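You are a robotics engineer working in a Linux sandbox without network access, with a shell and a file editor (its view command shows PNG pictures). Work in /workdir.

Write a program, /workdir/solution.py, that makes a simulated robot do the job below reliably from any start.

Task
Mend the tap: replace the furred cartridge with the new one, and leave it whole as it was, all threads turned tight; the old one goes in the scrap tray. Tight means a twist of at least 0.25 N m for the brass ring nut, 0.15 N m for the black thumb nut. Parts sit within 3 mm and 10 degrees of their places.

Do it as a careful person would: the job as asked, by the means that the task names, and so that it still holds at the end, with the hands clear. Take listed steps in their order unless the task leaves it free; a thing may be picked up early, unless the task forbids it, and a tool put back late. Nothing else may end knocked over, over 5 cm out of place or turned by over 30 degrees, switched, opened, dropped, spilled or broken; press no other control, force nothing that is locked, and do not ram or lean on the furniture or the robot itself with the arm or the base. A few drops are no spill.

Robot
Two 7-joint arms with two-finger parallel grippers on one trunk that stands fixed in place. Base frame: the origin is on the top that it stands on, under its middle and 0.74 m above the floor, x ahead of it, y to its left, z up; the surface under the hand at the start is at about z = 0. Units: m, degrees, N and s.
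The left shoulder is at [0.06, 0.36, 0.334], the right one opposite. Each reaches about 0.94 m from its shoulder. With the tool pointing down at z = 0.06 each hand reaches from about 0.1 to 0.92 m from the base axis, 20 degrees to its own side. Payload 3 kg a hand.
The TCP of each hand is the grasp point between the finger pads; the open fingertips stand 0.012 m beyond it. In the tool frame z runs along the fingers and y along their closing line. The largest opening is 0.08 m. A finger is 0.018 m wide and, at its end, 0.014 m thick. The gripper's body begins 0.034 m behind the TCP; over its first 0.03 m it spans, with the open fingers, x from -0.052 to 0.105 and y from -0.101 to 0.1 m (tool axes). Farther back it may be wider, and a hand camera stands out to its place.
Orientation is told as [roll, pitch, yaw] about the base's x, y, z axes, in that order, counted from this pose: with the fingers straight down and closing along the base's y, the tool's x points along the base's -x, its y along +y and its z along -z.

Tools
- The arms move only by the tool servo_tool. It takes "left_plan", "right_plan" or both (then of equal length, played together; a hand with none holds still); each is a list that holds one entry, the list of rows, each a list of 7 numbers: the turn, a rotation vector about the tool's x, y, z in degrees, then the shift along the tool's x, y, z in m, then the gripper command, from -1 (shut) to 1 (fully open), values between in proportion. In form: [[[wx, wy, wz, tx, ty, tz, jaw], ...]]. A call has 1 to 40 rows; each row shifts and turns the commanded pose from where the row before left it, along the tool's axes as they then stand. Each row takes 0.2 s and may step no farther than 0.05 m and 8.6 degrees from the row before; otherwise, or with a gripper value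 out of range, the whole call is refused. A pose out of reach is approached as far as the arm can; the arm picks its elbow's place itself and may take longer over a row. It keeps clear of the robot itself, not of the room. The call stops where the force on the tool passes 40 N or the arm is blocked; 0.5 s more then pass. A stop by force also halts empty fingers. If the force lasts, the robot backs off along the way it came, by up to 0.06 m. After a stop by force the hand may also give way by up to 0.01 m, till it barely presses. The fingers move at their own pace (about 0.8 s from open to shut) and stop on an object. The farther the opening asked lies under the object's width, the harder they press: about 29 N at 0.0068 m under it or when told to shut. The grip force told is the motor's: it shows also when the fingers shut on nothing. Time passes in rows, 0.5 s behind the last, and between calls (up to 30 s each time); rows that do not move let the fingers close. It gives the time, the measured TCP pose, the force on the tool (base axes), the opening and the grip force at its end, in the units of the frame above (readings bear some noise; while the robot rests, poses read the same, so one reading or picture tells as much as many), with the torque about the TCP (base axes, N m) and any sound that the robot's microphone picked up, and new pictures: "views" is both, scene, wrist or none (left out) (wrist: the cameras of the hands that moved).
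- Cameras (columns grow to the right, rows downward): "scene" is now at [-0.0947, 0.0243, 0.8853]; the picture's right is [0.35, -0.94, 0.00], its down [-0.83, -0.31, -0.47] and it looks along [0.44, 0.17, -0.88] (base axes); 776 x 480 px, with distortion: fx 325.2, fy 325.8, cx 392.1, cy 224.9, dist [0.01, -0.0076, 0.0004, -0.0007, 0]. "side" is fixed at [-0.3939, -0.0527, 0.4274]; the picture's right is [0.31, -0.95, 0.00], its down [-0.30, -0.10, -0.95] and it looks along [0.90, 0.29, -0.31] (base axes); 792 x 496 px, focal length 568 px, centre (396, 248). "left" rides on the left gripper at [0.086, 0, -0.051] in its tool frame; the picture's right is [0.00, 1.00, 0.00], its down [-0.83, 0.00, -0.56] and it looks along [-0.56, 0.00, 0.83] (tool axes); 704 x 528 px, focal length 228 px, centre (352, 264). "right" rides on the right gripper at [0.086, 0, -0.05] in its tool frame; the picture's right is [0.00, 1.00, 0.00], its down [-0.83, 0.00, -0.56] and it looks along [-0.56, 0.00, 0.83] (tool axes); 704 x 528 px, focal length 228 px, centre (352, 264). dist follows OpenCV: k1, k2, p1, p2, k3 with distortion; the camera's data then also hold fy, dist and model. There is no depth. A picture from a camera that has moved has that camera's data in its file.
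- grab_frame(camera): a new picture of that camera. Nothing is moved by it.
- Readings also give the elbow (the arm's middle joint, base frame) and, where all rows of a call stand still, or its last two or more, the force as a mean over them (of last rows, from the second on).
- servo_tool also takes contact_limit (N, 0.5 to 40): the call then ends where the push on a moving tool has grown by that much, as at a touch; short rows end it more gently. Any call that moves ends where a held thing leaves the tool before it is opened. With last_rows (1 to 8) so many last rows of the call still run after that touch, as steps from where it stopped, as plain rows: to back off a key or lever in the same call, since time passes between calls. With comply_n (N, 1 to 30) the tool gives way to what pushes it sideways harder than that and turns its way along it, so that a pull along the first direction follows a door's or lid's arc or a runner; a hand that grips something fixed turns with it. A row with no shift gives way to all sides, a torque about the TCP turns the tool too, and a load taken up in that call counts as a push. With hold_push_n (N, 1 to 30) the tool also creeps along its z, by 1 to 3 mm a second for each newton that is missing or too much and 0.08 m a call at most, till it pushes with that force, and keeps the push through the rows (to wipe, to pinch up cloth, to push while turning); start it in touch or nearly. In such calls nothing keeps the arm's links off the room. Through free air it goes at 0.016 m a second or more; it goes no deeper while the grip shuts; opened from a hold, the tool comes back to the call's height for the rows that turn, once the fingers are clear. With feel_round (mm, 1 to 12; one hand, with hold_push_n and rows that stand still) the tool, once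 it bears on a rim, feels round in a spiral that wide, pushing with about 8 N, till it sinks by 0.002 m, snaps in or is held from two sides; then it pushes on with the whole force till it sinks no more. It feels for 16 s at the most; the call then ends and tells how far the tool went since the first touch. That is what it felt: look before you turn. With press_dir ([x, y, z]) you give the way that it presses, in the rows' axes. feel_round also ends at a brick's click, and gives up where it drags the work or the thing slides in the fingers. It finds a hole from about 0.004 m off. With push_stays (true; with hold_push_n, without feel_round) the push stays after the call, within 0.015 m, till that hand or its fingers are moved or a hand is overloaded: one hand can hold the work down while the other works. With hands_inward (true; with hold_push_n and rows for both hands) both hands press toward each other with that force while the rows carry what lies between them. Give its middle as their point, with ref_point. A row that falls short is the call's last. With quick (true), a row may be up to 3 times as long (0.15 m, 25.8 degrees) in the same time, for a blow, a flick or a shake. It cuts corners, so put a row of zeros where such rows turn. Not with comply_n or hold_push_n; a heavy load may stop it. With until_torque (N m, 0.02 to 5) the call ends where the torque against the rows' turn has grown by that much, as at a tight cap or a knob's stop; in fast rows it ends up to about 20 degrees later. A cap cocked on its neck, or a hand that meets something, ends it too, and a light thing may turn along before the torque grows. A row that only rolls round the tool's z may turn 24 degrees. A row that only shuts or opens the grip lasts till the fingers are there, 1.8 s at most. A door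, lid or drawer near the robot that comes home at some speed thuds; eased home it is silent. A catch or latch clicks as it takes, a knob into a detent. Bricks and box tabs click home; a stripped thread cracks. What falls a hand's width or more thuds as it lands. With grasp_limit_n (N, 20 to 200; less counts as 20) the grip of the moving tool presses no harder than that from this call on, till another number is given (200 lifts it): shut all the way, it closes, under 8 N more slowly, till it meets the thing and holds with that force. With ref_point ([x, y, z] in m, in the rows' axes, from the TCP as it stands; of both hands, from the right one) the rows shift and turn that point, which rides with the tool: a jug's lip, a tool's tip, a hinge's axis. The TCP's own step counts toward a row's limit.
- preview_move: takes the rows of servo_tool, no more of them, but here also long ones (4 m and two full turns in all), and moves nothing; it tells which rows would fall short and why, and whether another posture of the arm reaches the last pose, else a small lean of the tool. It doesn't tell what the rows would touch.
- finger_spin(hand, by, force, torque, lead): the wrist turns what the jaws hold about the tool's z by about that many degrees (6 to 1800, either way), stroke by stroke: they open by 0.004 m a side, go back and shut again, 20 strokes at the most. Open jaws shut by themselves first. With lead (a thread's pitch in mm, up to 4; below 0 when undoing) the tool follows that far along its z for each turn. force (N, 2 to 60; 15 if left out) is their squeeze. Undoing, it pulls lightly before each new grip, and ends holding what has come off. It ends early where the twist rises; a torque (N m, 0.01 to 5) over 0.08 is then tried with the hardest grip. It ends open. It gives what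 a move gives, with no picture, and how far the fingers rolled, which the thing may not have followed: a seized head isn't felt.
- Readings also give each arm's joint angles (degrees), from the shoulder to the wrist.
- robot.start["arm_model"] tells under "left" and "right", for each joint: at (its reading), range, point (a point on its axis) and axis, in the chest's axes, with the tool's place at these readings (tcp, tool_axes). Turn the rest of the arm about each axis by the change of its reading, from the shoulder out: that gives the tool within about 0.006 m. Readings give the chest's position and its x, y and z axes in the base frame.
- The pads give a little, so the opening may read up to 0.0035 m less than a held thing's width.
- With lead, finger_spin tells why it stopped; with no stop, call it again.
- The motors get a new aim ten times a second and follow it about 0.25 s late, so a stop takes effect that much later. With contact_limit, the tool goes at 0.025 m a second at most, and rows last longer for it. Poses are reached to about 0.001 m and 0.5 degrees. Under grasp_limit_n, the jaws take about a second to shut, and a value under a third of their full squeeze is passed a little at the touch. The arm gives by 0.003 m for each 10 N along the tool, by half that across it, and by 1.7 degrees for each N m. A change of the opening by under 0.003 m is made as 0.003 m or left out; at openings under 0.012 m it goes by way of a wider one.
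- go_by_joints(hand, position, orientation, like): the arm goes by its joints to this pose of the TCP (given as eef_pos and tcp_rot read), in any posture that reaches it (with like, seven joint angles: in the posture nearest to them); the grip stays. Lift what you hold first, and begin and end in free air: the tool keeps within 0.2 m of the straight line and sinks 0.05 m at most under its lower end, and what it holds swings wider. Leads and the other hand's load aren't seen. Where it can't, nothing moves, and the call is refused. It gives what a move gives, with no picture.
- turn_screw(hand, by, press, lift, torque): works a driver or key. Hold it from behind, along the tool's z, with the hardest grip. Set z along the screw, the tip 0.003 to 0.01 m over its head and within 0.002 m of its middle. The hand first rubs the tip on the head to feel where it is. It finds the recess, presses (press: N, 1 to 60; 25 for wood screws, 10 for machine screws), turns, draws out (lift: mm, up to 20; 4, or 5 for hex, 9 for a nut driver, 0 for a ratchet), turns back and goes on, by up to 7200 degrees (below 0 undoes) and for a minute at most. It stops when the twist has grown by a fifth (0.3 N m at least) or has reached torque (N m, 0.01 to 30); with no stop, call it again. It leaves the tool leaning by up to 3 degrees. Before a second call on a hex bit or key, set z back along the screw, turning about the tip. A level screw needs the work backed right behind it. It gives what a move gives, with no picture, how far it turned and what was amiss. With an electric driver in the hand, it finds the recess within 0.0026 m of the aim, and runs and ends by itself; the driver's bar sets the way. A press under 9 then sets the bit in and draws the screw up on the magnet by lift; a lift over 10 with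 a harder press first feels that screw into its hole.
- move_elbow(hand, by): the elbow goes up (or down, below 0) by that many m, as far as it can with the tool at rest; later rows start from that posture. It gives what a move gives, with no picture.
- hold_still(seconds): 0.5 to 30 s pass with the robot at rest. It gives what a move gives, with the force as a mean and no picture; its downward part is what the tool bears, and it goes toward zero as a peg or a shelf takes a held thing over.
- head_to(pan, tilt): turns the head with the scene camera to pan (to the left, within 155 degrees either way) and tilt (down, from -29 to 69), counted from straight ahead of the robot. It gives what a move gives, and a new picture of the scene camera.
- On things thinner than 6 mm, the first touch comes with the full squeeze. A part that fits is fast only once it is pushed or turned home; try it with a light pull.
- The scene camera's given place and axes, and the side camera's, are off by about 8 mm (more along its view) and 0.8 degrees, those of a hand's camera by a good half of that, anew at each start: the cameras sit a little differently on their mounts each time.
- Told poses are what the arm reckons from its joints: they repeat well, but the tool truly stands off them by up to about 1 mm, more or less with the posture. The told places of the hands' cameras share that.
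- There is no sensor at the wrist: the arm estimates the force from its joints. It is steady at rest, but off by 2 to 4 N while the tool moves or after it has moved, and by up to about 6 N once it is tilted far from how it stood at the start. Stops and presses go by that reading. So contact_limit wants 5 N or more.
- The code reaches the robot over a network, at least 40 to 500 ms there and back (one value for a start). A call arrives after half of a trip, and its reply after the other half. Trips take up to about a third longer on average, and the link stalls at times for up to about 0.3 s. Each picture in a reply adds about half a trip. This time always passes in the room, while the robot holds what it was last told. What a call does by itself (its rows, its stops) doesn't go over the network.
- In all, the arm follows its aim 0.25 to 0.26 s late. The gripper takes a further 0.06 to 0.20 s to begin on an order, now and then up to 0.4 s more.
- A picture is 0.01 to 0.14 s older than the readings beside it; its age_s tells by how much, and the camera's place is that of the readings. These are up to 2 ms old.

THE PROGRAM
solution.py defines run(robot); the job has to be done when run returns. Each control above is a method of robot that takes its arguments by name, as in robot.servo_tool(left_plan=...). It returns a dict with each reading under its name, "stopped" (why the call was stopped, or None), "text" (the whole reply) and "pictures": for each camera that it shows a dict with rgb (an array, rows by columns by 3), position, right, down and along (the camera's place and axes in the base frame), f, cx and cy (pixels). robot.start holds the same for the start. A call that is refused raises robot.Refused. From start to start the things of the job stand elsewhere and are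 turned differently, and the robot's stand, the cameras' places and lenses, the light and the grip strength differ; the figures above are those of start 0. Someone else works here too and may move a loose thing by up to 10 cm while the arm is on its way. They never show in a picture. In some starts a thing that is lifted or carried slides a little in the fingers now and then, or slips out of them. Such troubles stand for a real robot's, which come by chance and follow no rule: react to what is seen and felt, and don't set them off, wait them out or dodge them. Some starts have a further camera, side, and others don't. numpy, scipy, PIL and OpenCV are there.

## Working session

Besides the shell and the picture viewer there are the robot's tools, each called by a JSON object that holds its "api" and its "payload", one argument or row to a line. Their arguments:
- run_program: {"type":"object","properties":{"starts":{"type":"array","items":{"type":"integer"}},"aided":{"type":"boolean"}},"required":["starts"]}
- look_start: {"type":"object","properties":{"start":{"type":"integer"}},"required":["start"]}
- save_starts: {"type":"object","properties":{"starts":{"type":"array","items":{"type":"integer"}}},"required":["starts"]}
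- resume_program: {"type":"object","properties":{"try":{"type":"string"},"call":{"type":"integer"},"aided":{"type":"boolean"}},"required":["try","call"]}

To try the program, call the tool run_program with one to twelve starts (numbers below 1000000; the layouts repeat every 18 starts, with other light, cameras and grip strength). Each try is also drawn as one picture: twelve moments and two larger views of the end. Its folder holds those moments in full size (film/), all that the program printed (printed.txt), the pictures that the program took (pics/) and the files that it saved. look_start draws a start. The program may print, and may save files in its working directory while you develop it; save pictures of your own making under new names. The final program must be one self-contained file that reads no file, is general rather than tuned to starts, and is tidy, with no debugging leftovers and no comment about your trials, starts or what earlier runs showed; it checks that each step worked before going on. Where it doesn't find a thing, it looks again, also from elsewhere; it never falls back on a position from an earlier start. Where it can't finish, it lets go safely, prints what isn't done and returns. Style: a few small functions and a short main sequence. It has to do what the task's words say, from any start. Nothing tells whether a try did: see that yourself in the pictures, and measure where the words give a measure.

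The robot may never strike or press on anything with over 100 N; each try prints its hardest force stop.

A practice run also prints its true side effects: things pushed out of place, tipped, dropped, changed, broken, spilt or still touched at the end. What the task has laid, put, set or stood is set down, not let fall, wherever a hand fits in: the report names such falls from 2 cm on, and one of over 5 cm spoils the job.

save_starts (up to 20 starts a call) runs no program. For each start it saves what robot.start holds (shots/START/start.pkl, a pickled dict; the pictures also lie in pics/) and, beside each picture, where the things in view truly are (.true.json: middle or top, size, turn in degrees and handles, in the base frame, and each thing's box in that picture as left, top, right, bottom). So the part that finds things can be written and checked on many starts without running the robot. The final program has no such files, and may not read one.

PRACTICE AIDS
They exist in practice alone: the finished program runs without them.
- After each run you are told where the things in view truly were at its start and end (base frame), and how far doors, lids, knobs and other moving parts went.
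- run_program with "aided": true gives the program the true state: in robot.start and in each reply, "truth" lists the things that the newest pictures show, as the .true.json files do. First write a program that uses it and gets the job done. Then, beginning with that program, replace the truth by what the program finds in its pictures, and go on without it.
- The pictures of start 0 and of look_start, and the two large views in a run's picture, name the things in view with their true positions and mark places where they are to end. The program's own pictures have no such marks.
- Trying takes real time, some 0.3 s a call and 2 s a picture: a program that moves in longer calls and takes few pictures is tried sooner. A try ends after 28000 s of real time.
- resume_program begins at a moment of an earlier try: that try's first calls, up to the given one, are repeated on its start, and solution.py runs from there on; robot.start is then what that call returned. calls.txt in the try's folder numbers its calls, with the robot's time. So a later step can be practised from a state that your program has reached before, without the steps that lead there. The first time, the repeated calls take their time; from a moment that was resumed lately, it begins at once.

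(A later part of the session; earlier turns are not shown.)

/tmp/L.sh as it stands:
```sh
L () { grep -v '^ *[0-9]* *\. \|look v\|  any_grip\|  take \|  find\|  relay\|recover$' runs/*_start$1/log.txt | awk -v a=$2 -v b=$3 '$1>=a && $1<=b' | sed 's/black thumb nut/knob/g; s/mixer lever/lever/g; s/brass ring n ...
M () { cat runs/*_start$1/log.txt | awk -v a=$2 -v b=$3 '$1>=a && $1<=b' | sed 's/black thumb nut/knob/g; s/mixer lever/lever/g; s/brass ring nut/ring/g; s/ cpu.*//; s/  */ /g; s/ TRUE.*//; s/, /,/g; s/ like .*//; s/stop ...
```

```bash
cd /workdir && cat src/c_sight.py; cat dev/droptest.py; cat /tmp/k8.py; cat dev/L.sh; cat dev/v.py
```

```text
# ------------------------------------------------------------------- sight

# Middle and spread of log(red / green), log(blue / green) and log(green), counted from the table's.
COLOURS = {"table": ((-0.03, 0.01, 0.0), (0.16, 0.1, 0.7)), "wood": ((-0.27, -0.14, 0.35), (0.13, 0.11, 0.6)),
           "yellow": ((-0.32, -0.7, 0.6), (0.2, 0.35, 0.7)), "blue": ((-0.8, 0.48, -0.1), (0.4, 0.28, 1.2)),
           "white": ((-0.47, 0.07, 0.95), (0.17, 0.14, 0.6)), "black": ((-0.47, 0.09, -0.5), (0.22, 0.17, 0.8)),
           "chrome": ((-0.47, 0.07, 0.6), (0.2, 0.17, 1.0)), "brass": ((-0.15, -0.6, 0.2), (0.35, 0.28, 1.3)),
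           "beige": ((-0.38, -0.06, 0.6), (0.17, 0.14, 0.9))}
# Leeways: how far a fit may shift (m) and turn (rad) a pose.
FLAT = (0.008, 0.008, 0, 0, 0, 0.2)
FREE = (0.006, 0.006, 0.004, 0.1, 0.1, 0.2)
ON_STEM = (0.0005, 0.0005, 0.005, 0.03, 0.03, 0.1)
IN_HAND = (0.004, 0.0002, 0.004, 0.01, 0.04, 0.05)
FIXED = (0,) * 6
FULL = 30000


def sample(image, pixels):
    """The image's values at pixels given as rows by columns by 2."""
    return cv2.remap(image, np.asarray(pixels, np.float32), None, cv2.INTER_LINEAR, borderMode=cv2.BORDER_REPLICATE)


class View:
    """A picture and its camera. The things may hide one another, and so may the screens: (owner, solids, pose)."""

    def __init__(self, picture, things, mount=np.eye(4), screens=()):
        self.told = np.eye(4)
        self.told[:3] = np.transpose([picture[key] for key in ("right", "down", "along", "position")])
        self.pose, self.things, self.screens, self.maps = self.told @ mount, things, list(screens), {}
        self.focal = np.array([picture["f"], picture.get("fy", picture["f"])])
        self.centre = np.array([picture["cx"], picture["cy"]]) - 0.5
        self.shades = cv2.GaussianBlur(np.log(picture["rgb"].astype(np.float32) + 12), (0, 0), 0.7)
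        tones = self.shades @ np.float32([[1, 0, 0], [-1, -1, 1], [0, 1, 0]])
        red = tones[::4, ::4][tones[::4, ::4, :2].sum(2) > 0.22]
        self.tones = tones - np.median(np.r_[red, [(0.55, -0.19, 4.3)] * 200], axis=0).astype(np.float32)

    def project(self, points):
        to_camera, focal, centre = (array.astype(points.dtype) for array in (inv(self.pose), self.focal, self.centre))
        local = apply(to_camera, points)
        return local[..., :2] / np.maximum(local[..., 2:], 0.001) * focal + centre

    def sees(self, points, pieces=()):
        pixels = self.project(points)
        seen = ((pixels > 5) & (pixels < np.array(self.shades.shape[1::-1]) - 6)).all(1)
        for owner, solids, where in self.screens + [(thing, thing.solids, thing.pose) for thing in self.things]:
            if owner not in pieces and where is not None:
                eye, local = apply(inv(where), self.pose[:3, 3]), apply(inv(where), points)
                for solid in solids:
                    seen[seen] = ~solid.hides(eye, local[seen])
        return seen

    def shows(self, colour, points, blur):
        """How much the picture has that colour at each point."""
        like = self.likeness(colour, blur)
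        pixels = self.project(points).round().astype(int).clip(0, np.array(like.shape[::-1]) - 1)
        return like[pixels[:, 1], pixels[:, 0]] / FULL

    def likeness(self, colour, blur):
        """How much each pixel has that colour, from 0 to FULL."""
        if (colour, blur) not in self.maps:
            middle, spread = np.float32(COLOURS[colour])
            like = np.exp(-(((self.tones - middle) / spread) ** 2).sum(2))
            self.maps[colour, blur] = np.int16(FULL * cv2.GaussianBlur(like, (0, 0), blur))
        return self.maps[colour, blur]

    def pixels_per_metre(self, point):
        return self.focal[0] / norm(point - self.pose[:3, 3])

    def outline(self, thing, where):
        """The edges that show: their places, their runs, their colours and the side that the colour is on."""
        eye = apply(inv(where), self.pose[:3, 3])
        places, runs, normals = thing.edges[:, 0], thing.edges[:, 1], thing.edges[:, 2:]
        facing = np.einsum("efk,ek->ef", normals, eye - places) > 0
        crease = np.einsum("ek,ek->e", normals[:, 0], normals[:, 1]) < 0.85
        shown = (facing[:, 0] != facing[:, 1]) | (facing[:, 0] & crease)
        for solid in thing.solids:
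            shown[shown] = ~solid.hides(eye, places[shown])
        shown[shown] = self.sees(apply(where, places[shown]), thing.pieces)
        # Chrome shows its own colour only on faces that mirror the ceiling.
        coloured = facing & ((thing.colours != "chrome")[:, None] | (normals @ where[2, :3] > 0.5))
        side = (coloured[:, 0] * 1.0 - coloured[:, 1]) * (thing.colours != "")
        return apply(where, places[shown]), runs[shown] @ where[:3, :3].T, thing.colours[shown], side[shown]

    def crossing(self, outline):
        """An outline's pixels, the way across it at each, and the length that each stands for."""
        pixels = self.project(outline[0])
        along = self.project(outline[0] + outline[1]) - pixels
        length = norm(along, axis=1) + 1e-9
        return pixels, along[:, ::-1] * [1, -1] / length[:, None], length

    def colour_steps(self, outline, pixels, across, blur):
        """How far each outline point's colour drops across it, at a row of pixels for each point."""
        steps, colours, side = np.zeros(pixels.shape[:2], np.float32), outline[2], outline[3]
        blur = 2 ** (round(2 * np.log2(max(blur, 1))) / 2)
        for colour in np.unique(colours[side != 0]):
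            some, like = colours == colour, self.likeness(colour, blur)
            inward = np.float32(across * side[:, None])[some, None]
            steps[some] = sample(like, pixels[some] + inward) - sample(like, pixels[some] - inward)
        return steps * np.float32(1.25 * blur / FULL)

    def match(self, outline, pixels, across, reach):
        """The offset from each point to an edge across it, and its weight. Far edges are told by colour."""
        offsets = np.arange(-reach - 1, reach + 1.1, 0.5)
        lines = pixels[:, None] + offsets[:, None] * across[:, None]
        if reach > 3:
            slope = 0.4 * self.colour_steps(outline, lines[:, 1:-1], across, reach / 6).clip(0)
        else:
            shades = sum(sample(self.shades, lines + k * across[:, None, ::-1] * [1, -1]) for k in (-1, 0, 1)) / 3
            slope = norm(shades[:, 2:] - shades[:, :-2], axis=2)
        before, here, after, offsets = slope[:, :-2], slope[:, 1:-1], slope[:, 2:], offsets[2:-2]
        merit = ((here >= before) & (here > after)) * np.minimum(here, 0.25) * np.exp(-(offsets / reach) ** 2)
        best = np.arange(len(pixels)), merit.argmax(1)
        nudge = (before - after)[best] / np.minimum((before - 2 * here + after)[best], -1e-6)
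        return offsets[best[1]] + 0.25 * nudge.clip(-1, 1), (merit[best] > 0) * (here[best] / 0.12 - 0.2).clip(0, 1)


def fit(thing, start, views, leeway, mount_leeway=FIXED, axes=np.eye(4), reaches=(12, 8, 5, 3, 2, 2)):
    """Shift and turn a pose, within the leeway along the axes, till the outline lies on the pictures' edges.

    With mount_leeway the views' cameras are corrected too.
    """
    spread, change = np.r_[leeway, mount_leeway] + 1e-9, np.zeros(12)
    cameras, frame = [view.pose for view in views], twist(start[:3, 3] - axes[:3, 3]) @ axes
    where = start
    for reach in reaches:
        rows = [np.zeros((0, 14))]
        for view in views:
            outline = view.outline(thing, where)
            if len(outline[0]):
                pixels, across, length = view.crossing(outline)
                offset, weight = view.match(outline, pixels, across, reach)
                local = apply(inv(view.pose), outline[0])
                pull = np.c_[across, -(across * local[:, :2]).sum(1) / local[:, 2]] * view.focal[0] / local[:, 2:]
                framed = pull @ view.pose[:3, :3].T @ frame[:3, :3]
                arms = apply(inv(frame), outline[0]) - change[:3]
                rows.append(np.c_[framed, np.cross(arms, framed), -pull, -np.cross(local, pull),
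                                  offset, weight * length.clip(max=3) / 3])
        rows = np.concatenate(rows)
        rates, offset, weight, step = rows[:, :12] * spread, rows[:, 12], rows[:, 13], np.zeros(12)
        for _ in range(5):
            trust = weight / (1 + ((offset - rates @ step) * 4 / reach) ** 2) * 0.4
            step = np.linalg.solve((rates.T * trust) @ rates + np.eye(12), (rates.T * trust) @ offset - change / spread)
        change += step * spread
        where = frame @ twist(change[:3], change[3:6]) @ inv(frame) @ start
        for view, camera in zip(views, cameras):
            view.pose = camera @ twist(change[6:9], change[9:])
    return where


def evidence(thing, where, views):
    """How much speaks for a pose, in pixels of outline, and which share of the outline is found."""
    found = total = 0.0
    for view in views:
        outline = view.outline(thing, where)
        if len(outline[0]):
            pixels, across, length = view.crossing(outline)
            offset, weight = view.match(outline, pixels, across, 2)
            steps = view.colour_steps(outline, pixels[:, None], across, 1.4)[:, 0]
            found += (weight * np.exp(-offset ** 2) + 1.3 * steps) @ length
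            total += (1 + abs(outline[3])) @ length
    return found - 0.3 * total, found / (total + 10)


def best_shift(thing, where, views, shifts, step):
    """The pose, shifted so that the thing's colours agree best with the pictures, after its score."""
    score = np.zeros(len(shifts))
    for view in views:
        outline, scale = view.outline(thing, where), view.pixels_per_metre(where[:3, 3])
        outline = [column[outline[3] != 0][::2] for column in outline]
        _, across, length = view.crossing(outline)
        pixels = view.project(np.float32(outline[0][:, None]) + np.float32(shifts))
        score += length @ (view.colour_steps(outline, pixels, across, 0.7 * step * scale) - 0.15) / scale
    return score.max(), twist(shifts[score.argmax()]) @ where


def guesses(thing, views, patches, step, rests):
    """Poses at which the thing's colours show, if it rests on a place in one of the patches; the best come first."""
    found = [best_shift(thing, twist(places[0]) @ rest, views, places - places[0], step)
             for places in patches for rest in rests]
    return [where for _, where in sorted(found, key=lambda guess: -guess[0])]


def coloured_patches(thing, views, places):
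    """The few groups of places that show most of the thing's main colour, each with its middle first."""
    middles = places + (0, 0, min(thing.high[2] / 2, thing.size / 4))
    seen, coloured = np.zeros(len(places), bool), np.zeros(len(places), int)
    for view in views:
        sees = view.sees(middles, thing.pieces)
        seen |= sees
        coloured += sees * np.digitize(view.shows(thing.solids[0].colour, middles, 1), (0.15, 0.3, 0.6))
    spots, places = KDTree(places.repeat(coloured, axis=0)), places[seen]
    hints = spots.query_ball_point(places, 0.3 * thing.size, return_length=True)
    for _ in range(5):
        if hints.any():
            lead = places[hints.argmax()]
            near = norm(places - lead, axis=1) < 0.55 * thing.size
            hints[near] = 0
            yield np.r_[[lead], places[near]]


def likeliest(thing, starts, views, leeway, **options):
    """The best of the poses fitted from these starts, and the share of its outline that is found."""
    fits = [fit(thing, start, views, leeway, reaches=reaches, **options)
            for start in starts for reaches in ((3, 2, 2), (8, 5, 3, 2, 2))]
    scores = [evidence(thing, where, views) for where in fits]
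    return max(((score, where, share) for where, (score, share) in zip(fits, scores)),
               key=lambda result: result[0], default=(0, None, 0))[1:]


def measure(thing, expected, views, leeway, axes=np.eye(4)):
    """Like likeliest, for a thing within about twice the leeway of where it is expected."""
    ticks = [np.arange(-round(2000 * room), round(2000 * room) + 1) * 0.001 for room in leeway[:3]]
    shifts = np.stack(np.meshgrid(*ticks), -1).reshape(-1, 3) @ axes[:3, :3].T
    return likeliest(thing, [expected, best_shift(thing, expected, views, shifts, 0.001)[1]], views, leeway, axes=axes)


def distinct(poses, distance):
    """The poses that are not near an earlier one."""
    return [where for k, where in enumerate(poses) if all(apart(where, other) > distance for other in poses[:k])]


# ---- practice: let parts fall, then let the program put them right
_job = run
def _drops(robot, plan):
    f = Fitter(robot); s = f.scene; rng = np.random.default_rng(int(robot.start['pictures']['scene']['rgb'].sum()))
    def drop(p, how):
        f.make_ready(p, False)
        if how == 'head':
            arm = f.worker; pts = f.obstacles(arm, p)
            grips = [(arm, g, w) for g, w in p.grips() if lean(g) > 44 and w == p.width and arm.cost(g, pts, opening(w), 0.002) < 2]
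            if grips:
                f.square_grip, f.any_grip = (lambda *a: None), (lambda *a: grips[rng.integers(len(grips))])
        try: f.take(p)
        finally: f.__dict__.pop('square_grip', 0); f.__dict__.pop('any_grip', 0)
        arm = f.arm; points = f.in_the_way(); near = how == 'near'; best = []
        for _ in range(3000):
            at = s.tap.pose[:3, 3] + pose(yaw=rng.uniform(0, 360))[:3, 0] * (rng.uniform(0.04, 0.1) if near else rng.uniform(0.17, 0.3))
            if not near and (cdist([at], s.table).min() > .02 or s.from_edge(at[None])[0] < .2): continue
            goal = pose(at + (0.19 if near else rng.uniform(0.08, 0.15)) * Z, rng.uniform(0, 360), rng.uniform(0, 20) if near else 0 if how == 'side' else rng.uniform(65, 100) * rng.choice((-1, 1)), 85 * rng.choice((-1, 1)) * (how == 'side')) @ DOWN
            if how == 'head' and tilt(goal @ arm.grasp) < 125 and _ < 2000: continue
            if (q := arm.solve(goal)) is not None and arm.in_free_air(q, points) and arm.route(goal, points): break
        else: print('NO DROP POSE'); f.put(); return
        f.go(goal); print('RELEASE', _fmt(goal @ arm.grasp)); arm.load = None; arm.jaws(0.08)
    def mend(p):
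        if p.pose is None: f.recover()
        f.take_off(p)
    try:
        f.attempt(f.survey)
        for name, how in plan:
            p = getattr(s, name); f.attempt(f.take_off, p)
            if how:
                f.attempt(drop, p, how); print('DROPPED', p.name, how)
                f.attempt(mend, p); print('RIGHTED', _fmt(p), _truth(p))
            if _STATE['t'] > 1250: break
    except GiveUp as why: print('GAVE UP', why)
    f.stand_clear()
def _probe(robot):
    J = Fitter(robot); S = J.scene; J.attempt(J.survey); rng = np.random.default_rng(1); at = S.tap.pose[:3, 3]
    ghost = cartridge('ghost', 'blue', 'brass'); S.things.append(ghost); tree = KDTree(S.obstacles()[:, :2]); jobs = []
    def preview(arm, poses):
        steps = [inv(a) @ b for a, b in zip([arm.pose] + poses, poses)]
        return robot.preview_move(**{arm.hand + "_plan": [[[*np.degrees(turn_of(s)).tolist(), *s[:3, 3].tolist(), arm.jaw] for s in steps]]})["text"][:150]
    for p in grid(at, 0.3, 0.035):
        if S.from_edge(p[None])[0] < 0.04 or tree.query(p[:2])[0] < 0.04 or not 0.15 < min(norm(p[:2] - a.shoulder[:2]) for a in J.arms) < 0.36: continue
        ghost.pose = pose(p, rng.uniform(0, 360)); g = J.square_grip(ghost, ghost.pose)
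        if g := (J.worker, g, ghost.width) if g is not None else J.any_grip(ghost): jobs.append(g)
    ghost.pose = None
    for arm, goal, width in sorted(jobs, key=lambda j: j[0] is not J.worker):
        try:
            J.use(arm); arm.jaws(opening(width)); J.go(hover(goal))
            print('PROBE', arm.hand, _fmt(goal), arm.solve(goal).round().astype(int).tolist(), preview(arm, [between(arm.pose, goal, k / 3) for k in (1, 2, 3)]))
        except Retry as e: print('PROBE', arm.hand, _fmt(goal), 'TROUBLE', e)
    arm = J.worker; J.use(arm); J.go(pose(at + 0.25 * Z, 0) @ DOWN)
    for way in (1, -1):
        for _ in range(7):
            start = arm.pose; arm.follow([start @ pose(yaw=way * 5 * k) for k in range(1, 11)]); print('ROLL', arm.read('joint angles'), arm.reply['stopped'])
            if abs(arm.read('joint angles')[2]) > 70: break
        try:
            J.recover(); print('RECOVERED', arm.read('joint angles'), arm.pose[:3, 3]); J.go(pose(at + 0.25 * Z, 0) @ DOWN); print('BACK', arm.read('joint angles'))
        except Retry as e: print('STUCK', e)
    J.stand_clear()
_PLANS = {0: [('knob', 0), ('lever', 'side'), ('lever', 'near'), ('lever', 'head'), ('cover', 'head'), ('cover', 'near'), ('knob', 'head')],
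          3: [('knob', 0), ('lever', 0), ('cover', 0), ('ring', 'head'), ('ring', 'near'), ('cover', 'far'), ('new', 'far'), ('lever', 'side')],
          7: [('new', 'far'), ('knob', 'head'), ('new', 'near'), ('lever', 'side'), ('cover', 'head'), ('ring', 'far')]}
_CARTRIDGES = {0: (408, 371), 3: (423, -128), 7: (304, 491), 15: (150, -80), 16: (340, 377)}
def run(robot):
    at = next((np.array(t['centre'][:2]) * 1000 for t in robot.start['truth'] if t['name'] == 'cartridge'), np.zeros(2))
    layout = next((n for n, p in _CARTRIDGES.items() if norm(at - p) < 5), None); print('LAYOUT', layout)
    return _job(robot) if layout is None else _drops(robot, _PLANS[layout]) if layout in _PLANS else _probe(robot)
exec(open('/workdir/dev/v.py').read())
import re
ims=[]
L=open('/workdir/runs/025_start137/log.txt').read().split('\n')
for a,b in list(zip(L,L[1:])):
    if '= bare' in b and len(ims)<8:
        n=int(a.split('v')[-1]); at=np.array(eval(b[b.index('['):]))/1000
        S,(v,)=replay('025_start137',n); p=[p for p in S.parts if p.name==v.d['load']][0]
        pts=grid(at,p.size/2+.02,.004); pts=pts[v.sees(pts)]; bad=v.shows('table',pts,2)<.1
        im=v.d['rgb'][:,:,::-1].copy(); im=cv2.resize(im,None,fx=2,fy=2); uv=v.project(pts)*2
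        for u,k in zip(uv,bad): cv2.circle(im,tuple(u.round().astype(int)),1,(255,0,255) if k else (0,255,0),-1) if k or True else 0
        c=v.project(at[None])[0]*2; x,y=c.astype(int); ims.append(im[max(0,y-200):y+200,x-200:x+200])
sheet(ims,4)
L () { grep -v '^ *[0-9]* *\. \|look v\|  any_grip\|  take \|  find\|  relay\|recover$' $(ls -d /workdir/runs/*_start$1 | tail -1)/log.txt | awk -v a=$2 -v b=$3 '$1>=a && $1<=b' | sed 's/black thumb nut/knob/g; s/mixer lever/lever/g; s/brass ring nut/ring/g; s/ cpu.*//; s/  */ /g' | cut -c1-170; }
M () { cat $(ls -d /workdir/runs/*_start$1 | tail -1)/log.txt | awk -v a=$2 -v b=$3 '$1>=a && $1<=b' | sed 's/black thumb nut/knob/g; s/mixer lever/lever/g; s/brass ring nut/ring/g; s/ cpu.*//; s/  */ /g; s/, /,/g; s/ like .*\]//; s/stopped in row \([0-9]*\) ([a-z ]*): the force on the tool/STOP\1/' | cut -c1-${4:-190}; }
"""Offline helpers on top of the production modules."""
import sys,glob,json,pickle,time,os
for f in ('a_geometry','b_things','c_sight'): exec(compile(open(f'/workdir/src/{f}.py').read(),f,'exec'))
NAMES={'cartridge':'new cartridge'}
CENTRE={'new cartridge':(0,-.0015,0),'furred cartridge':(0,-.0015,0),'mixer lever':(.0305,0,0)}
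def true_pose(t):
    n=NAMES.get(t['name'],t['name']); return pose((*t['centre'][:2],max(0,t['foot_top_z'][0])),t['yaw'])@twist(-np.array(CENTRE.get(n,(0,0,0))))
def load(f):
    f=f[:-4] if f.endswith('.png') else f
    d=json.load(open(f+'.json')); d['rgb']=cv2.imread(f+'.png')[:,:,::-1].copy(); d['file']=f; return d
def start(n):
    s=pickle.load(open(f'/workdir/shots/{n}/start.pkl','rb')); T={}
    for c in s['pictures']:
        for t in json.load(open(f'/workdir/shots/{n}/pics/000_{c}.true.json'))['things']: T[NAMES.get(t['name'],t['name'])]=t
    T['scrap tray']=dict(T['mixer scrap'],name='scrap tray',centre=T['mixer scrap']['top'],foot_top_z=[0,.03]); return s,T
def err(a,b):
    d=inv(b)@a; return (np.r_[a[:3,3]-b[:3,3]]*1000).round(1).tolist(), np.degrees(turn_of(d)).round(1).tolist()
def draw(view,items,sc=3,box=None,pad=12):
    im=cv2.resize((np.exp(view.shades)-12).clip(0,255).astype(np.uint8)[:,:,::-1],None,fx=sc,fy=sc,interpolation=cv2.INTER_CUBIC); allp=[]
    for k,(thing,T) in enumerate(items):
        uv=view.project(view.outline(thing,T)[0]); allp.append(uv)
        for u in uv: cv2.circle(im,tuple(np.round(((u+0.5)*sc-0.5)*16).astype(int)),13,[(0,255,0),(255,255,0),(0,255,255)][k%3],-1,cv2.LINE_AA,4)
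    if box is None:
        uv=np.concatenate(allp); box=[*np.maximum(uv.min(0)-pad,0),*(uv.max(0)+pad)] if len(uv) else (0,0,50,50)
    x0,y0,x1,y1=[int(v*sc) for v in box]
    return im[y0:y1,x0:x1]
def sheet(ims,cols,out='/tmp/a.png'):
    h=max(i.shape[0] for i in ims);w=max(i.shape[1] for i in ims)
    ims=[cv2.copyMakeBorder(i,0,h-i.shape[0],0,w-i.shape[1],0) for i in ims]
    while len(ims)%cols: ims.append(ims[0]*0)
    cv2.imwrite(out,np.vstack([np.hstack(ims[i:i+cols]) for i in range(0,len(ims),cols)]))
SH=[np.array([.06,.36,.334]),np.array([.06,-.36,.334])]
def hand_view(d,mount,S=None,load=None):
    return View(d,S.things if S else [],mount,[(None,gripper(d['gap']),np.array(d['tool']))])
def show(m): return (m[:3,3]*1000).round(1).tolist(), np.degrees(turn_of(m)).round(2).tolist()
def replay(run,*ns):
    """Scene and views as the program had them."""
    S=Scene(SH); vs=[]
    for n in ns:
        d=load(f'/workdir/runs/{run}/v{n:03d}')
        if not vs:
            for t,p in zip([t for t in S.things if len(d['scene'])==len(S.things) or t is not S.wall],d['scene']): t.pose=None if p is None else np.array(p)
        v=hand_view(d,np.array(d['mount']),S); v.d=d; vs.append(v)
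        if d['load']: p=[p for p in S.parts if p.name==d['load']][0]; v.screens.append((p,p.solids,np.array(d['tool'])@np.array(d['grasp'])))
    return S,vs
def P(v): return None if v is None else '(%.1f %.1f %.1f y%.0f t%.0f)' % (*v[:3, 3] * 1000, heading(v[:3, 0]), tilt(v))
```

```bash
cd /workdir && source dev/L.sh; grep -n "fit_on" runs/025_start139/log.txt | cut -c1-100; grep -n "fit_on" runs/025_start136/log.txt | cut -c1-100; ls runs | tail -20
```

```text
200:  488  fit_on new cartridge@(82.3 -162.7 0.0 y67 t0)
263:  596  fit_on brass ring nut@(468.7 -594.3 0.1 y-45 t0)
294:  647  fit_on brass ring nut@(465.7 -592.7 0.1 y-45 t0)
340:  817  fit_on chrome cover@(270.0 -55.1 0.1 y-45 t0)
363:  849  fit_on mixer lever@(398.0 -506.0 0.1 y-108 t0)
394:  906  fit_on mixer lever@(395.6 -502.6 0.1 y-107 t0)
418:  963  fit_on black thumb nut@(188.4 -14.8 0.1 y-45 t0)
195:  516  fit_on new cartridge@(220.8 -264.4 0.0 y-53 t0)
259:  639  fit_on brass ring nut@(602.9 -541.4 0.1 y-45 t0)
308:  809  fit_on chrome cover@(262.5 -60.4 0.1 y-45 t0)
330:  844  fit_on mixer lever@(511.8 -571.0 0.1 y-108 t0)
357:  889  fit_on black thumb nut@(182.4 -21.2 0.1 y-45 t0)
020_start8
021_start132
021_start133
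021_start134
021_start135
021_start136
021_start137
021_start138
021_start139
022_start137
023_start137
024_start13
025_start0
025_start136
025_start137
025_start139
025_start15
025_start16
025_start3
025_start7
```

```bash
cd /workdir && source dev/L.sh; M 139 500 1100 170 | grep -v "joints" | sed 's/ q \[[^]]*\]//' | cut -c1-200
```

```text
 500 . r creep (82.5 -163.2 63.4 y-113 t40) gap 30.5 F [0.5,0.3,2.4] 
 501 . r rows (82.6 -163.2 63.5 y-113 t40) gap 30.5 F [0.3,0.3,2.6] 
 502 . r rows (82.4 -163.1 64.5 y-113 t40) gap 30.5 F [0.5,-0.1,2.4] 
 503 . r rows (82.2 -163.2 64.5 y-113 t40) gap 30.5 F [0.4,-0.3,2.1] 
 504 . r rows (82.4 -162.9 63.4 y-113 t40) gap 30.5 F [-0.3,0.1,1.7] 
 506 . r rows (82.4 -163.0 63.2 y-113 t41) gap 9.0 F [-0.5,-0.2,2.9] 
 509 . r rows (112.8 -93.0 152.9 y-113 t41) gap 9.0 F [-0.7,-2.3,-1.1] 
 509 put
 511 . r rows (112.8 -93.8 200.0 y-113 t41) gap 9.0 F [0.3,0.3,-1.4] 
 519 . r rows (673.9 -574.2 153.2 y126 t40) gap 9.0 F [-0.6,-1.2,1.0] 
 519 look v035
 519 = bare 0 [629,-515,0]
 525 . r creep (629.6 -512.8 63.3 y126 t40) gap 9.0 F [-1.4,-2.8,3.8] 
 526 . r rows (629.7 -512.6 63.2 y126 t40) gap 31.0 F [-1.7,-1.7,-0.2] 
 529 . r rows (672.4 -573.0 151.3 y126 t40) gap 31.0 F [-1.7,-0.7,-0.5] 
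 529 find new cartridge@(629.7 -512.8 -0.7 y-54 t0) [629,-514,38]
 529 inspect new cartridge@(629.7 -512.8 -0.7 y-54 t0) [629,-514,38]
 532 look v036
 536 look v037
 540 look v038
 540 = recognise new cartridge (630.4 -514.0 0.0 y-55 t0) share 0.58 TRUE [0.63,-0.514,0.04] z[0.0,0.079] y-54.0 t0
 540 take new cartridge@(630.4 -514.0 0.0 y-55 t0)
 562 . r rows (628.5 -513.1 186.7 y-25 t0) gap 31.0 F [-0.3,-2.2,1.9] 
 563 look v039
 563 = confirm new cartridge@(630.5 -513.6 0.0 y-55 t0) share 0.61 TRUE [0.63,-0.514,0.04] z[0.0,0.079] y-54.0 t0
 568 . r creep (630.7 -514.0 62.7 y-55 t0) gap 31.0 F [-0.6,-1.0,1.3] 
 569 . r rows (630.7 -514.1 62.8 y-55 t0) gap 31.0 F [-0.1,-1.3,1.5] 
 570 . r rows (630.1 -512.5 62.8 y-55 t0) gap 31.0 F [0.0,-1.1,0.2] 
 571 . r rows (630.8 -514.1 64.0 y-55 t0) gap 31.0 F [0.2,-0.9,0.5] 
 572 . r rows (630.5 -514.1 62.7 y-55 t0) gap 31.0 F [0.0,-1.7,0.7] 
 573 . r rows (629.7 -513.6 62.9 y-55 t0) gap 8.5 F [0.3,-1.7,0.7] 
 576 . r rows (630.2 -513.4 152.3 y-55 t0) gap 8.5 F [0.6,-0.7,-1.0] 
 579 look v040
 579 = grasp [ 0.4 -0.2 0.9] tilt 0.4 turn 0.8 share 0.56 (317.1 -191.3 137.0 y-45 t0) TRUE [0.317,-0.193,0.176] z[0.137,0.216] y-45.0 t0
 579 insert (318.0 -190.9 141.0 y-45 t180)
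 582 . r creep (317.8 -190.6 169.9 y-45 t0) gap 8.5 F [0.0,-1.1,-1.1] STOP8 changed by as much as was asked; the 
 583 . r creep (318.0 -190.5 164.6 y-45 t0) gap 8.5 F [0.1,-1.9,-1.6] STOP3 changed by as much as was asked; the 
 589 . r feel (317.8 -190.2 141.1 y-46 t1) gap 8.5 F [0.5,-1.9,1.9] stopped in row 4 (right hand): it sank and bears again,or is held from two 
 590 . r creep (317.7 -190.4 141.0 y-46 t1) gap 8.5 F [-0.8,-0.2,2.9] STOP1 changed by as much as was asked; the 
 592 . r creep (317.8 -190.4 141.0 y-46 t0) gap 8.5 F [0.1,-1.0,1.8] STOP2 changed by as much as was asked; the 
 593 . r creep (318.0 -190.4 141.0 y-46 t1) gap 8.5 F [1.1,-0.9,1.6] STOP2 changed by as much as was asked; the 
 594 . r rows (318.0 -190.4 140.9 y-46 t1) gap 30.5 F [1.2,-0.7,1.0] 
 596 . r rows (316.3 -189.3 200.3 y-46 t1) gap 30.5 F [-0.5,-1.8,1.4] 
 596 look v041
 596 = confirm new cartridge@(318.0 -190.9 78.3 y-46 t0) share 0.56 TRUE [0.317,-0.192,0.118] z[0.078,0.157] y-46.0 t0
 596 fit_on ring@(468.7 -594.3 0.1 y-45 t0)
 596 take ring@(468.7 -594.3 0.1 y-45 t0)
 598 . r rows (316.7 -189.6 200.7 y-46 t1) gap 69.5 F [-0.9,-1.6,1.8] 
 602 look v042
 602 = confirm ring@(467.9 -594.2 0.1 y-45 t0) share 0.70 TRUE [0.469,-0.593,0.009] z[0.0,0.017] y84.0 t0
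 607 . r creep (469.0 -594.6 18.9 y-117 t0) gap 69.5 F [1.1,0.0,1.1] 
 608 . r rows (468.2 -594.1 19.3 y-117 t0) gap 69.5 F [0.9,0.1,0.3] 
 610 . r rows (468.2 -594.0 19.2 y-117 t0) gap 48.2 F [0.9,0.0,0.1] 
 612 . r rows (467.7 -593.7 63.5 y-117 t0) gap 2.8 F [0.1,-0.8,-0.6] stopped in row 6 (right hand): the held thing left the tool; the commanded 
 612 !!! Trying again: the ring slipped.
 612 recover
 615 . r rows (467.9 -593.7 63.4 y-117 t0) gap 0.0 F [0.3,-0.8,-0.3] 
 616 . r rows (467.9 -593.7 63.4 y-117 t0) gap 22.0 F [0.3,-0.6,-0.5] 
 618 . r rows (467.2 -593.3 153.7 y-117 t0) gap 22.0 F [1.1,-1.2,0.8] 
 618 search ring [468,-594,64]
 621 look v043
 626 look v044
 630 look v045
 630 inspect ring [465,-593,0]
 638 look v046
 642 look v047
 647 look v048
 647 = recognise ring (465.7 -592.7 0.1 y-45 t0) share 0.63 TRUE [0.466,-0.593,0.009] z[0.0,0.017] y85.0 t0
 647 fit_on ring@(465.7 -592.7 0.1 y-45 t0)
 647 take ring@(465.7 -592.7 0.1 y-45 t0)
 659 . r rows (465.2 -592.5 119.7 y-40 t0) gap 70.3 F [0.4,-1.3,0.7] 
 660 look v049
 660 = confirm ring@(466.0 -593.1 0.1 y-45 t0) share 0.68 TRUE [0.466,-0.593,0.009] z[0.0,0.017] y85.0 t0
 665 . r creep (465.8 -592.7 18.8 y-63 t0) gap 70.3 F [0.1,-2.4,0.4] 
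 666 . r rows (465.7 -592.6 19.0 y-63 t0) gap 70.3 F [-0.5,-2.3,0.4] 
 667 . r rows (466.1 -593.6 19.0 y-63 t0) gap 70.3 F [-1.1,-1.9,0.5] 
 668 . r rows (466.2 -593.1 19.5 y-63 t0) gap 70.3 F [-0.7,-1.3,0.1] 
 670 . r rows (466.0 -593.1 19.5 y-63 t0) gap 48.7 F [-0.4,-1.5,0.4] 
 673 . r rows (466.4 -593.2 109.5 y-63 t0) gap 48.7 F [0.5,-1.5,0.2] 
 677 look v050
 677 = grasp [ 0.3 -0. 0.6] tilt 0.5 turn 0.5 share 0.52 (317.6 -190.9 181.0 y9 t0) TRUE [0.317,-0.191,0.189] z[0.18,0.197] y144.0 t0
 677 insert (318.0 -190.9 121.0 y-9 t180)
 682 . r creep (318.6 -191.0 126.5 y-9 t0) gap 48.4 F [0.2,0.0,3.2] STOP16 changed by as much as was asked; the 
 682 tighten ring@(318.0 -190.9 107.0 y-45 t0)
 702 . r spin (318.3 -191.0 125.0 y171 t0) gap 73.4 F [0.2,-1.6,0.7] ['fingers rolled: 360.0']
 703 . r rows (318.3 -191.0 124.9 y171 t0) gap 60.4 F [0.2,-1.7,0.7] 
 708 . r rows (318.1 -190.2 124.7 y-14 t0) gap 60.4 F [0.1,-1.8,0.5] 
 709 . r rows (317.9 -191.4 125.5 y-14 t0) gap 60.4 F [0.6,-1.3,0.4] 
 710 . r rows (317.7 -191.1 126.6 y-14 t0) gap 60.4 F [0.2,-1.7,0.6] 
 711 . r rows (318.9 -190.8 126.4 y-14 t0) gap 60.4 F [-0.5,-1.6,0.3] 
 712 . r rows (318.1 -191.2 126.0 y-15 t0) gap 60.4 F [0.4,-1.5,0.7] 
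 733 . r spin (317.9 -190.8 124.3 y165 t0) gap 73.4 F [0.4,-1.3,1.4] ['fingers rolled: 360.0']
 734 . r rows (317.8 -190.8 124.2 y165 t0) gap 60.4 F [0.2,-1.6,1.4] 
 739 . r rows (317.7 -190.1 124.0 y-13 t0) gap 60.4 F [-0.3,-2.4,0.1] 
 740 . r rows (318.2 -191.5 125.9 y-13 t0) gap 60.4 F [-0.3,-1.9,0.2] 
 741 . r rows (318.2 -191.5 125.9 y-13 t0) gap 60.4 F [-0.2,-2.2,0.9] 
 742 . r rows (317.4 -190.3 126.9 y-13 t0) gap 60.4 F [0.1,-2.4,0.6] 
 743 . r rows (318.8 -190.5 125.9 y-13 t0) gap 60.4 F [-0.6,-2.3,0.5] 
 774 . r spin (318.5 -191.1 123.9 y-152 t0) gap 72.7 F [-0.2,-2.7,1.3] the twist at the wrist rose to the torque asked for ['fingers rolled: 34
 775 . r rows (318.5 -191.1 123.9 y-152 t0) gap 59.8 F [0.0,-2.7,1.2] 
 780 . r rows (318.3 -191.1 123.7 y-12 t0) gap 59.8 F [-0.2,-0.7,0.6] 
 780 . r rows (317.9 -191.0 126.2 y-12 t0) gap 59.8 F [0.6,-1.0,0.6] 
 793 . r spin (317.7 -191.0 126.2 y-13 t0) gap 73.0 F [0.5,-1.4,1.4] the twist at the wrist rose to the torque asked for ['fingers rolled: 1.
 794 . r rows (317.7 -191.0 126.2 y-13 t0) gap 60.0 F [0.4,-1.5,1.5] 
 796 . r rows (317.7 -191.1 126.0 y0 t0) gap 60.0 F [1.1,-0.4,1.1] 
 796 . r rows (317.6 -190.8 124.9 y0 t0) gap 60.0 F [0.3,-0.4,1.5] 
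 814 . r spin (317.8 -189.9 124.4 y-89 t0) gap 73.8 F [-0.2,-1.2,1.9] ['fingers rolled: 90.0']
 815 . r rows (317.8 -189.9 124.3 y-89 t0) gap 79.8 F [-0.2,-1.0,1.9] 
 817 . r rows (317.5 -189.6 200.3 y-89 t0) gap 79.8 F [0.2,-1.9,0.5] 
 817 look v051
 817 = confirm ring@(318.0 -190.9 101.6 y-45 t0) share 0.69 TRUE [0.318,-0.191,0.111] z[0.102,0.119] y144.0 t0
 817 fit_on chrome cover@(270.0 -55.1 0.1 y-45 t0)
 817 take chrome cover@(270.0 -55.1 0.1 y-45 t0)
 820 . r rows (317.7 -189.5 200.2 y-89 t0) gap 76.8 F [0.1,-2.1,0.5] 
 821 look v052
 821 = confirm chrome cover@(269.9 -55.2 0.1 y-45 t0) share 0.66 TRUE [0.269,-0.055,0.014] z[0.0,0.028] y-18.0 t0
 826 . r creep (270.0 -54.7 26.5 y-63 t0) gap 76.8 F [-0.4,-2.9,2.0] 
 827 . r rows (269.9 -55.5 26.6 y-63 t0) gap 76.8 F [0.1,-1.4,2.2] 
 829 . r rows (269.9 -55.6 26.4 y-63 t0) gap 55.1 F [0.0,-1.7,2.3] 
 832 . r rows (269.8 -55.6 116.7 y-63 t0) gap 55.1 F [0.1,-2.0,-1.5] 
 835 . r rows (269.1 -56.7 225.4 y-63 t0) gap 55.1 F [-0.2,-1.9,-0.5] 
 838 . r rows (317.8 -191.0 199.2 y-81 t0) gap 55.1 F [0.4,-0.9,1.3] 
 838 look v053
 838 = grasp [ 0.3 -0. 0.1] tilt 0.5 turn 0.6 share 0.70 (317.8 -191.0 172.7 y-63 t0) TRUE [0.318,-0.191,0.187] z[0.172,0.201] y-36.0 t0
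 838 insert (318.0 -190.9 124.5 y-81 t180)
 843 . r creep (318.3 -191.5 124.7 y-81 t0) gap 55.1 F [1.6,-3.1,-1.3] STOP16 changed by as much as was asked; the ['heard: snap']
 844 . r creep (318.3 -191.5 124.7 y-81 t0) gap 55.1 F [-1.4,-8.1,16.8] 
 845 . r creep (318.3 -190.9 122.7 y-81 t0) gap 55.1 F [-1.0,-2.2,2.5] STOP2 passed its limit at 81 N (the reading 
 846 . r rows (318.3 -190.9 122.7 y-81 t0) gap 77.0 F [-0.5,-1.5,1.8] 
 849 . r rows (317.4 -191.3 200.4 y-81 t0) gap 77.0 F [0.0,-1.7,-0.8] 
 849 look v054
 849 = confirm chrome cover@(318.0 -190.9 98.3 y-45 t0) share 0.68 TRUE [0.318,-0.191,0.112] z[0.098,0.126] y-36.0 t0
 849 fit_on lever@(398.0 -506.0 0.1 y-108 t0)
 849 take lever@(398.0 -506.0 0.1 y-108 t0)
 851 . r rows (317.5 -191.2 200.1 y-81 t0) gap 60.1 F [-0.2,-1.7,-0.8] 
 853 look v055
 853 = confirm lever@(397.7 -506.9 0.1 y-108 t0) share 0.72 TRUE [0.389,-0.535,0.011] z[0.0,0.021] y-108.0 t0
 858 . r creep (398.2 -505.7 14.1 y-108 t0) gap 60.1 F [-0.4,-0.9,1.4] 
 859 . r rows (397.6 -507.2 14.1 y-108 t1) gap 60.1 F [-0.1,-0.7,0.8] 
 860 . r rows (397.5 -507.2 13.9 y-108 t0) gap 60.1 F [-0.1,-1.1,1.0] 
 862 . r rows (397.6 -507.2 14.0 y-108 t0) gap 37.4 F [-0.2,-1.3,1.3] 
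 863 . r rows (397.8 -507.3 54.6 y-108 t0) gap 18.0 F [0.6,-0.1,0.4] stopped in row 6 (right hand): the held thing left the tool; the commanded 
 863 !!! Trying again: the lever slipped.
 863 recover
 866 . r rows (397.6 -507.3 54.6 y-108 t0) gap 0.0 F [0.8,-0.2,0.2] 
 867 . r rows (397.7 -507.3 54.6 y-108 t0) gap 22.0 F [0.7,-0.3,0.0] 
 870 . r rows (397.3 -507.7 144.8 y-108 t0) gap 22.0 F [0.4,-2.2,-0.5] 
 870 search lever [398,-507,55]
 872 look v056
 877 look v057
 881 look v058
 881 inspect lever [395,-503,0]
 898 look v059
 902 look v060
 906 look v061
 906 = recognise lever (395.6 -502.6 0.1 y-107 t0) share 0.70 TRUE [0.387,-0.532,0.011] z[0.0,0.021] y-107.0 t0
 906 fit_on lever@(395.6 -502.6 0.1 y-107 t0)
 906 take lever@(395.6 -502.6 0.1 y-107 t0)
 926 . r rows (395.0 -502.7 119.7 y-33 t0) gap 60.0 F [-1.0,-0.4,0.4] 
 933 look v062
 933 = confirm lever@(395.9 -502.3 0.1 y-107 t0) share 0.68 TRUE [0.387,-0.532,0.011] z[0.0,0.021] y-107.0 t0
 938 . r creep (395.8 -502.8 14.9 y73 t0) gap 60.0 F [0.3,-2.8,0.9] 
 939 . r rows (395.9 -502.1 13.7 y73 t0) gap 60.0 F [0.1,-2.8,0.9] 
 941 . r rows (396.0 -502.2 13.6 y73 t0) gap 37.4 F [0.2,-3.0,1.2] 
 944 . r rows (395.3 -501.6 104.2 y73 t0) gap 37.4 F [0.7,-1.4,-0.7] 
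 946 look v063
 946 = grasp [-2.5 0. 0.5] tilt 0.6 turn 0.6 share 0.60 (317.2 -190.8 185.8 y-45 t0) TRUE [0.339,-0.213,0.196] z[0.185,0.207] y-45.0 t1
 946 insert (318.0 -190.9 143.0 y135 t180)
 950 . r creep (318.1 -191.1 157.1 y135 t0) gap 37.4 F [-1.7,1.3,-2.0] STOP10 changed by as much as was asked; the 
 951 . r creep (317.9 -191.2 150.9 y135 t0) gap 37.4 F [0.8,0.2,-1.0] STOP4 changed by as much as was asked; the 
 957 . r feel (318.1 -190.1 142.7 y134 t1) gap 37.4 F [0.9,-0.8,2.1] stopped in row 4 (right hand): it sank and bears again,or is held from two s
 958 . r creep (318.1 -190.2 142.8 y134 t1) gap 37.4 F [1.1,-2.0,2.3] STOP1 changed by as much as was asked; the 
 959 . r creep (318.2 -190.3 142.7 y134 t1) gap 37.4 F [0.2,-1.1,3.5] STOP2 changed by as much as was asked; the 
 960 . r creep (318.0 -190.4 142.6 y134 t1) gap 37.4 F [1.1,-1.2,0.5] STOP2 changed by as much as was asked; the 
 962 . r rows (318.0 -190.3 142.5 y134 t1) gap 59.5 F [1.3,-1.2,1.4] 
 963 . r rows (316.6 -190.3 201.3 y134 t1) gap 59.5 F [-0.3,-1.1,0.3] 
 963 look v064
 963 = confirm lever@(318.0 -190.9 128.5 y-46 t0) share 0.70 TRUE [0.34,-0.213,0.138] z[0.125,0.151] y-46.0 t3
 963 fit_on knob@(188.4 -14.8 0.1 y-45 t0)
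 963 take knob@(188.4 -14.8 0.1 y-45 t0)
 966 . r rows (316.5 -190.4 200.8 y134 t1) gap 46.6 F [-0.3,-1.2,0.5] 
 968 look v065
 968 = confirm knob@(188.5 -14.8 0.1 y-45 t0) share 0.65 TRUE [0.188,-0.015,0.009] z[0.0,0.017] y159.0 t0
 972 . r creep (188.1 -14.7 14.4 y-153 t0) gap 46.6 F [1.0,-1.3,2.3] 
 974 . r rows (188.4 -14.7 14.5 y-153 t0) gap 23.4 F [0.8,-1.2,1.5] 
 977 . r rows (188.1 -14.8 104.4 y-153 t0) gap 23.4 F [0.4,-2.0,-0.5] 
 979 look v066
 979 = grasp [ 1.3 -0. -0.6] tilt 1.6 turn 1.6 share 0.39 (317.7 -190.5 185.6 y-81 t0) TRUE [0.317,-0.191,0.194] z[0.185,0.203] y123.0 t0
 979 insert (318.0 -190.9 164.5 y171 t180)
 982 . r creep (318.1 -190.9 167.6 y171 t0) gap 23.3 F [-0.2,-2.4,2.3] STOP8 changed by as much as was asked; the 
 982 tighten knob@(318.0 -190.9 153.3 y-45 t0)
 1010 . r spin (318.7 -191.2 166.4 y171 t0) gap 37.6 F [0.2,-1.3,1.0] ['fingers rolled: 360.0']
 1011 . r rows (318.7 -191.2 166.4 y171 t0) gap 37.6 F [0.1,-1.3,1.0] 
 1017 . r rows (318.6 -191.0 166.7 y-12 t1) gap 37.6 F [-0.1,-1.3,1.6] 
 1018 . r rows (318.5 -191.0 166.7 y-13 t0) gap 37.6 F [-0.1,-1.9,1.9] 
 1038 . r spin (318.6 -191.2 165.6 y167 t0) gap 37.6 F [0.0,-0.3,0.1] ['fingers rolled: 360.0']
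 1039 . r rows (318.6 -191.2 165.6 y167 t0) gap 37.6 F [0.0,-0.2,0.2] 
 1044 . r rows (318.6 -191.4 165.4 y-15 t0) gap 37.6 F [-0.6,-1.5,2.1] 
 1045 . r rows (317.9 -190.8 166.4 y-16 t0) gap 37.6 F [-0.3,-1.0,0.9] 
 1046 . r rows (317.5 -191.2 165.0 y-16 t0) gap 37.6 F [-0.2,-1.0,1.3] 
 1047 . r rows (318.9 -190.5 165.7 y-15 t0) gap 37.6 F [-0.5,-1.3,1.4] 
 1048 . r rows (317.4 -191.3 165.9 y-15 t0) gap 37.6 F [-0.2,-1.0,1.7] 
 1068 . r spin (318.1 -191.2 164.9 y164 t0) gap 37.4 F [0.1,-1.5,1.4] ['fingers rolled: 360.0']
 1068 . r rows (318.1 -191.2 164.9 y164 t0) gap 37.4 F [0.1,-1.6,1.4] 
 1074 . r rows (318.2 -191.2 165.0 y-14 t0) gap 37.4 F [-0.4,-1.6,0.1] 
 1086 . r spin (317.9 -191.2 164.8 y-18 t0) gap 37.6 F [0.3,-1.1,0.8] the twist at the wrist rose to the torque asked for ['fingers rolled:
 1087 . r rows (317.9 -191.2 164.8 y-18 t0) gap 37.6 F [0.2,-1.1,0.9] 
 1088 . r rows (317.9 -191.2 164.7 y6 t0) gap 37.6 F [0.6,-0.8,0.7] 
 1098 . r spin (318.2 -189.8 165.2 y-84 t0) gap 38.5 F [0.6,-2.2,1.4] ['fingers rolled: 90.0']
 1099 . r rows (318.2 -189.8 165.1 y-84 t0) gap 60.5 F [0.5,-2.2,1.4] 
 1100 . r rows (318.1 -190.0 200.4 y-84 t0) gap 60.5 F [-0.2,-1.7,-1.3] 
 1100 look v067
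 1100 = confirm knob@(318.0 -190.9 149.8 y-45 t0) share 0.60 TRUE [0.318,-0.191,0.158] z[0.15,0.167] y114.0 t0
 1100 !!! The tap is mended.
```

```bash
cd /workdir && for d in runs/01[5-9]_* runs/02*; do [ -f $d/log.txt ] || continue; awk -v d=$(basename $d) '/fit_on chrome cover/{f=1} f&&/insert \(/{g=1} g&&/ \. /{print d, $0} g&&/= confirm/{print d, $0; g=0;f=0}' $d/log.txt | grep -v " rows " | sed 's/ q \[[^]]*\]//; s/  */ /g; s/, /,/g; s/stopped in row \([0-9]*\) ([a-z ]*): the force on the tool/STOP\1/; s/changed by as much as was asked; the//; s/ cpu.*//; s/_start/_/; s/([0-9.-]* [0-9.-]* /(/' | cut -c1-130; done | head -90
```

```text
016_2 707 . l creep (125.8 y27 t0) gap 55.1 F [1.7,-0.1,0.4] STOP16  
016_2 709 . l creep (124.4 y27 t0) gap 55.1 F [0.6,3.4,-0.1] STOP2  c ['heard: snap']
016_2 712 = confirm chrome cover@(98.7 y-135 t0) share 0.74 TRUE [0.375,0.247,0.112] z[0.098,0.126] y-162.0 t0
016_3 690 . r creep (126.1 y-117 t0) gap 55.3 F [-2.1,-2.4,3.5] STOP16  
016_3 692 . r creep (124.6 y-117 t0) gap 55.3 F [-1.6,-2.8,-0.8] STOP2  ['heard: snap']
016_3 695 = confirm chrome cover@(98.0 y-45 t0) share 0.68 TRUE [0.318,-0.191,0.112] z[0.098,0.126] y-35.0 t0
018_112 693 . l creep (125.5 y100 t0) gap 55.1 F [0.3,2.0,-2.1] STOP16  ['heard: snap']
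018_112 694 . l creep (125.5 y100 t0) gap 55.1 F [-1.3,1.0,1.4] STOP2  c 
018_112 695 . l creep (125.5 y100 t0) gap 55.1 F [-1.6,0.0,2.3] STOP2  c 
018_112 699 = confirm chrome cover@(98.4 y-134 t0) share 0.62
019_120 977 . l creep (124.6 y26 t0) gap 55.1 F [0.5,-0.1,-3.3] STOP16  ['heard: snap']
019_120 978 . l creep (124.6 y26 t0) gap 55.1 F [-2.6,4.2,13.0] 
019_120 980 . l creep (123.0 y26 t0) gap 55.1 F [0.3,-0.6,0.1] STOP2  c 
019_120 984 = confirm chrome cover@(98.5 y-136 t0) share 0.72
019_123 1626 . r creep (125.6 y-99 t0) gap 55.2 F [0.5,1.6,4.5] STOP16  
019_123 1628 . r creep (124.3 y-99 t0) gap 55.2 F [-4.2,-2.3,17.4] ['heard: snap']
019_123 1632 = confirm chrome cover@(98.4 y-45 t0) share 0.70
019_124 928 . l creep (126.1 y-152 t0) gap 55.4 F [0.0,-1.1,0.9] STOP16  
019_124 929 . l creep (126.1 y-152 t0) gap 55.4 F [1.1,-0.8,-0.1] STOP2  c 
019_124 931 . l creep (125.8 y-152 t0) gap 55.4 F [-0.3,-0.5,2.1] STOP2  c 
019_124 934 = confirm chrome cover@(99.7 y-135 t0) share 0.68
021_132 717 . r creep (125.4 y-172 t0) gap 55.0 F [3.9,-2.7,-1.7] STOP16  ['heard: snap']
021_132 718 . r creep (125.4 y-172 t0) gap 55.0 F [2.8,-2.7,2.0] STOP2  
021_132 720 . r creep (125.4 y-172 t0) gap 55.0 F [0.2,-1.5,2.2] STOP2  
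021_132 723 = confirm chrome cover@(98.9 y-46 t0) share 0.55
021_133 953 . l creep (125.8 y99 t0) gap 55.2 F [-1.0,1.0,1.3] STOP16  
021_133 954 . l creep (124.3 y99 t0) gap 55.2 F [-2.2,1.2,0.0] STOP2  c ['heard: snap']
021_133 958 = confirm chrome cover@(99.3 y-135 t0) share 0.60
021_134 746 . r creep (125.8 y-153 t0) gap 55.3 F [-1.1,-0.1,1.6] STOP16  
021_134 747 . r creep (124.6 y-153 t0) gap 55.3 F [-6.2,0.8,16.5] ['heard: snap']
021_134 750 = confirm chrome cover@(98.3 y-45 t0) share 0.66
021_135 783 . l creep (126.1 y26 t0) gap 55.1 F [-0.1,1.2,1.7] STOP16  
021_135 784 . l creep (125.6 y26 t0) gap 55.4 F [-4.2,2.6,15.9] 
021_135 785 . l creep (122.5 y26 t0) gap 55.1 F [1.0,0.7,-0.5] STOP2 passed its limit at 55 N (the readings ['heard: snap']
021_135 788 = confirm chrome cover@(99.1 y-135 t0) share 0.72
021_137 1502 . l creep (125.4 y27 t0) gap 55.1 F [-3.3,0.2,-0.7] STOP16  
021_137 1503 . l creep (124.0 y27 t0) gap 55.1 F [-5.0,4.8,13.6] ['heard: snap']
021_137 1506 = confirm chrome cover@(99.3 y-135 t0) share 0.73
021_138 808 . l creep (125.5 y27 t0) gap 55.3 F [1.5,-1.6,3.1] STOP16  
021_138 809 . l creep (124.1 y27 t0) gap 55.3 F [-0.1,-0.4,15.6] ['heard: snap']
021_138 814 = confirm chrome cover@(99.2 y-135 t0) share 0.66
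025_136 838 . r creep (126.2 y-63 t0) gap 55.2 F [-2.9,-3.3,3.6] STOP16  
025_136 840 . r creep (124.9 y-63 t0) gap 55.2 F [-4.4,-8.5,16.8] ['heard: snap']
025_136 844 = confirm chrome cover@(97.5 y-45 t0) share 0.62 TRUE [0.318,-0.191,0.112] z[0.098,0.126] y-35.0 t0
025_139 843 . r creep (124.7 y-81 t0) gap 55.1 F [1.6,-3.1,-1.3] STOP16  ['heard: snap']
025_139 844 . r creep (124.7 y-81 t0) gap 55.1 F [-1.4,-8.1,16.8] 
025_139 845 . r creep (122.7 y-81 t0) gap 55.1 F [-1.0,-2.2,2.5] STOP2 passed its limit at 81 N (the reading 
025_139 849 = confirm chrome cover@(98.3 y-45 t0) share 0.68 TRUE [0.318,-0.191,0.112] z[0.098,0.126] y-36.0 t0
```

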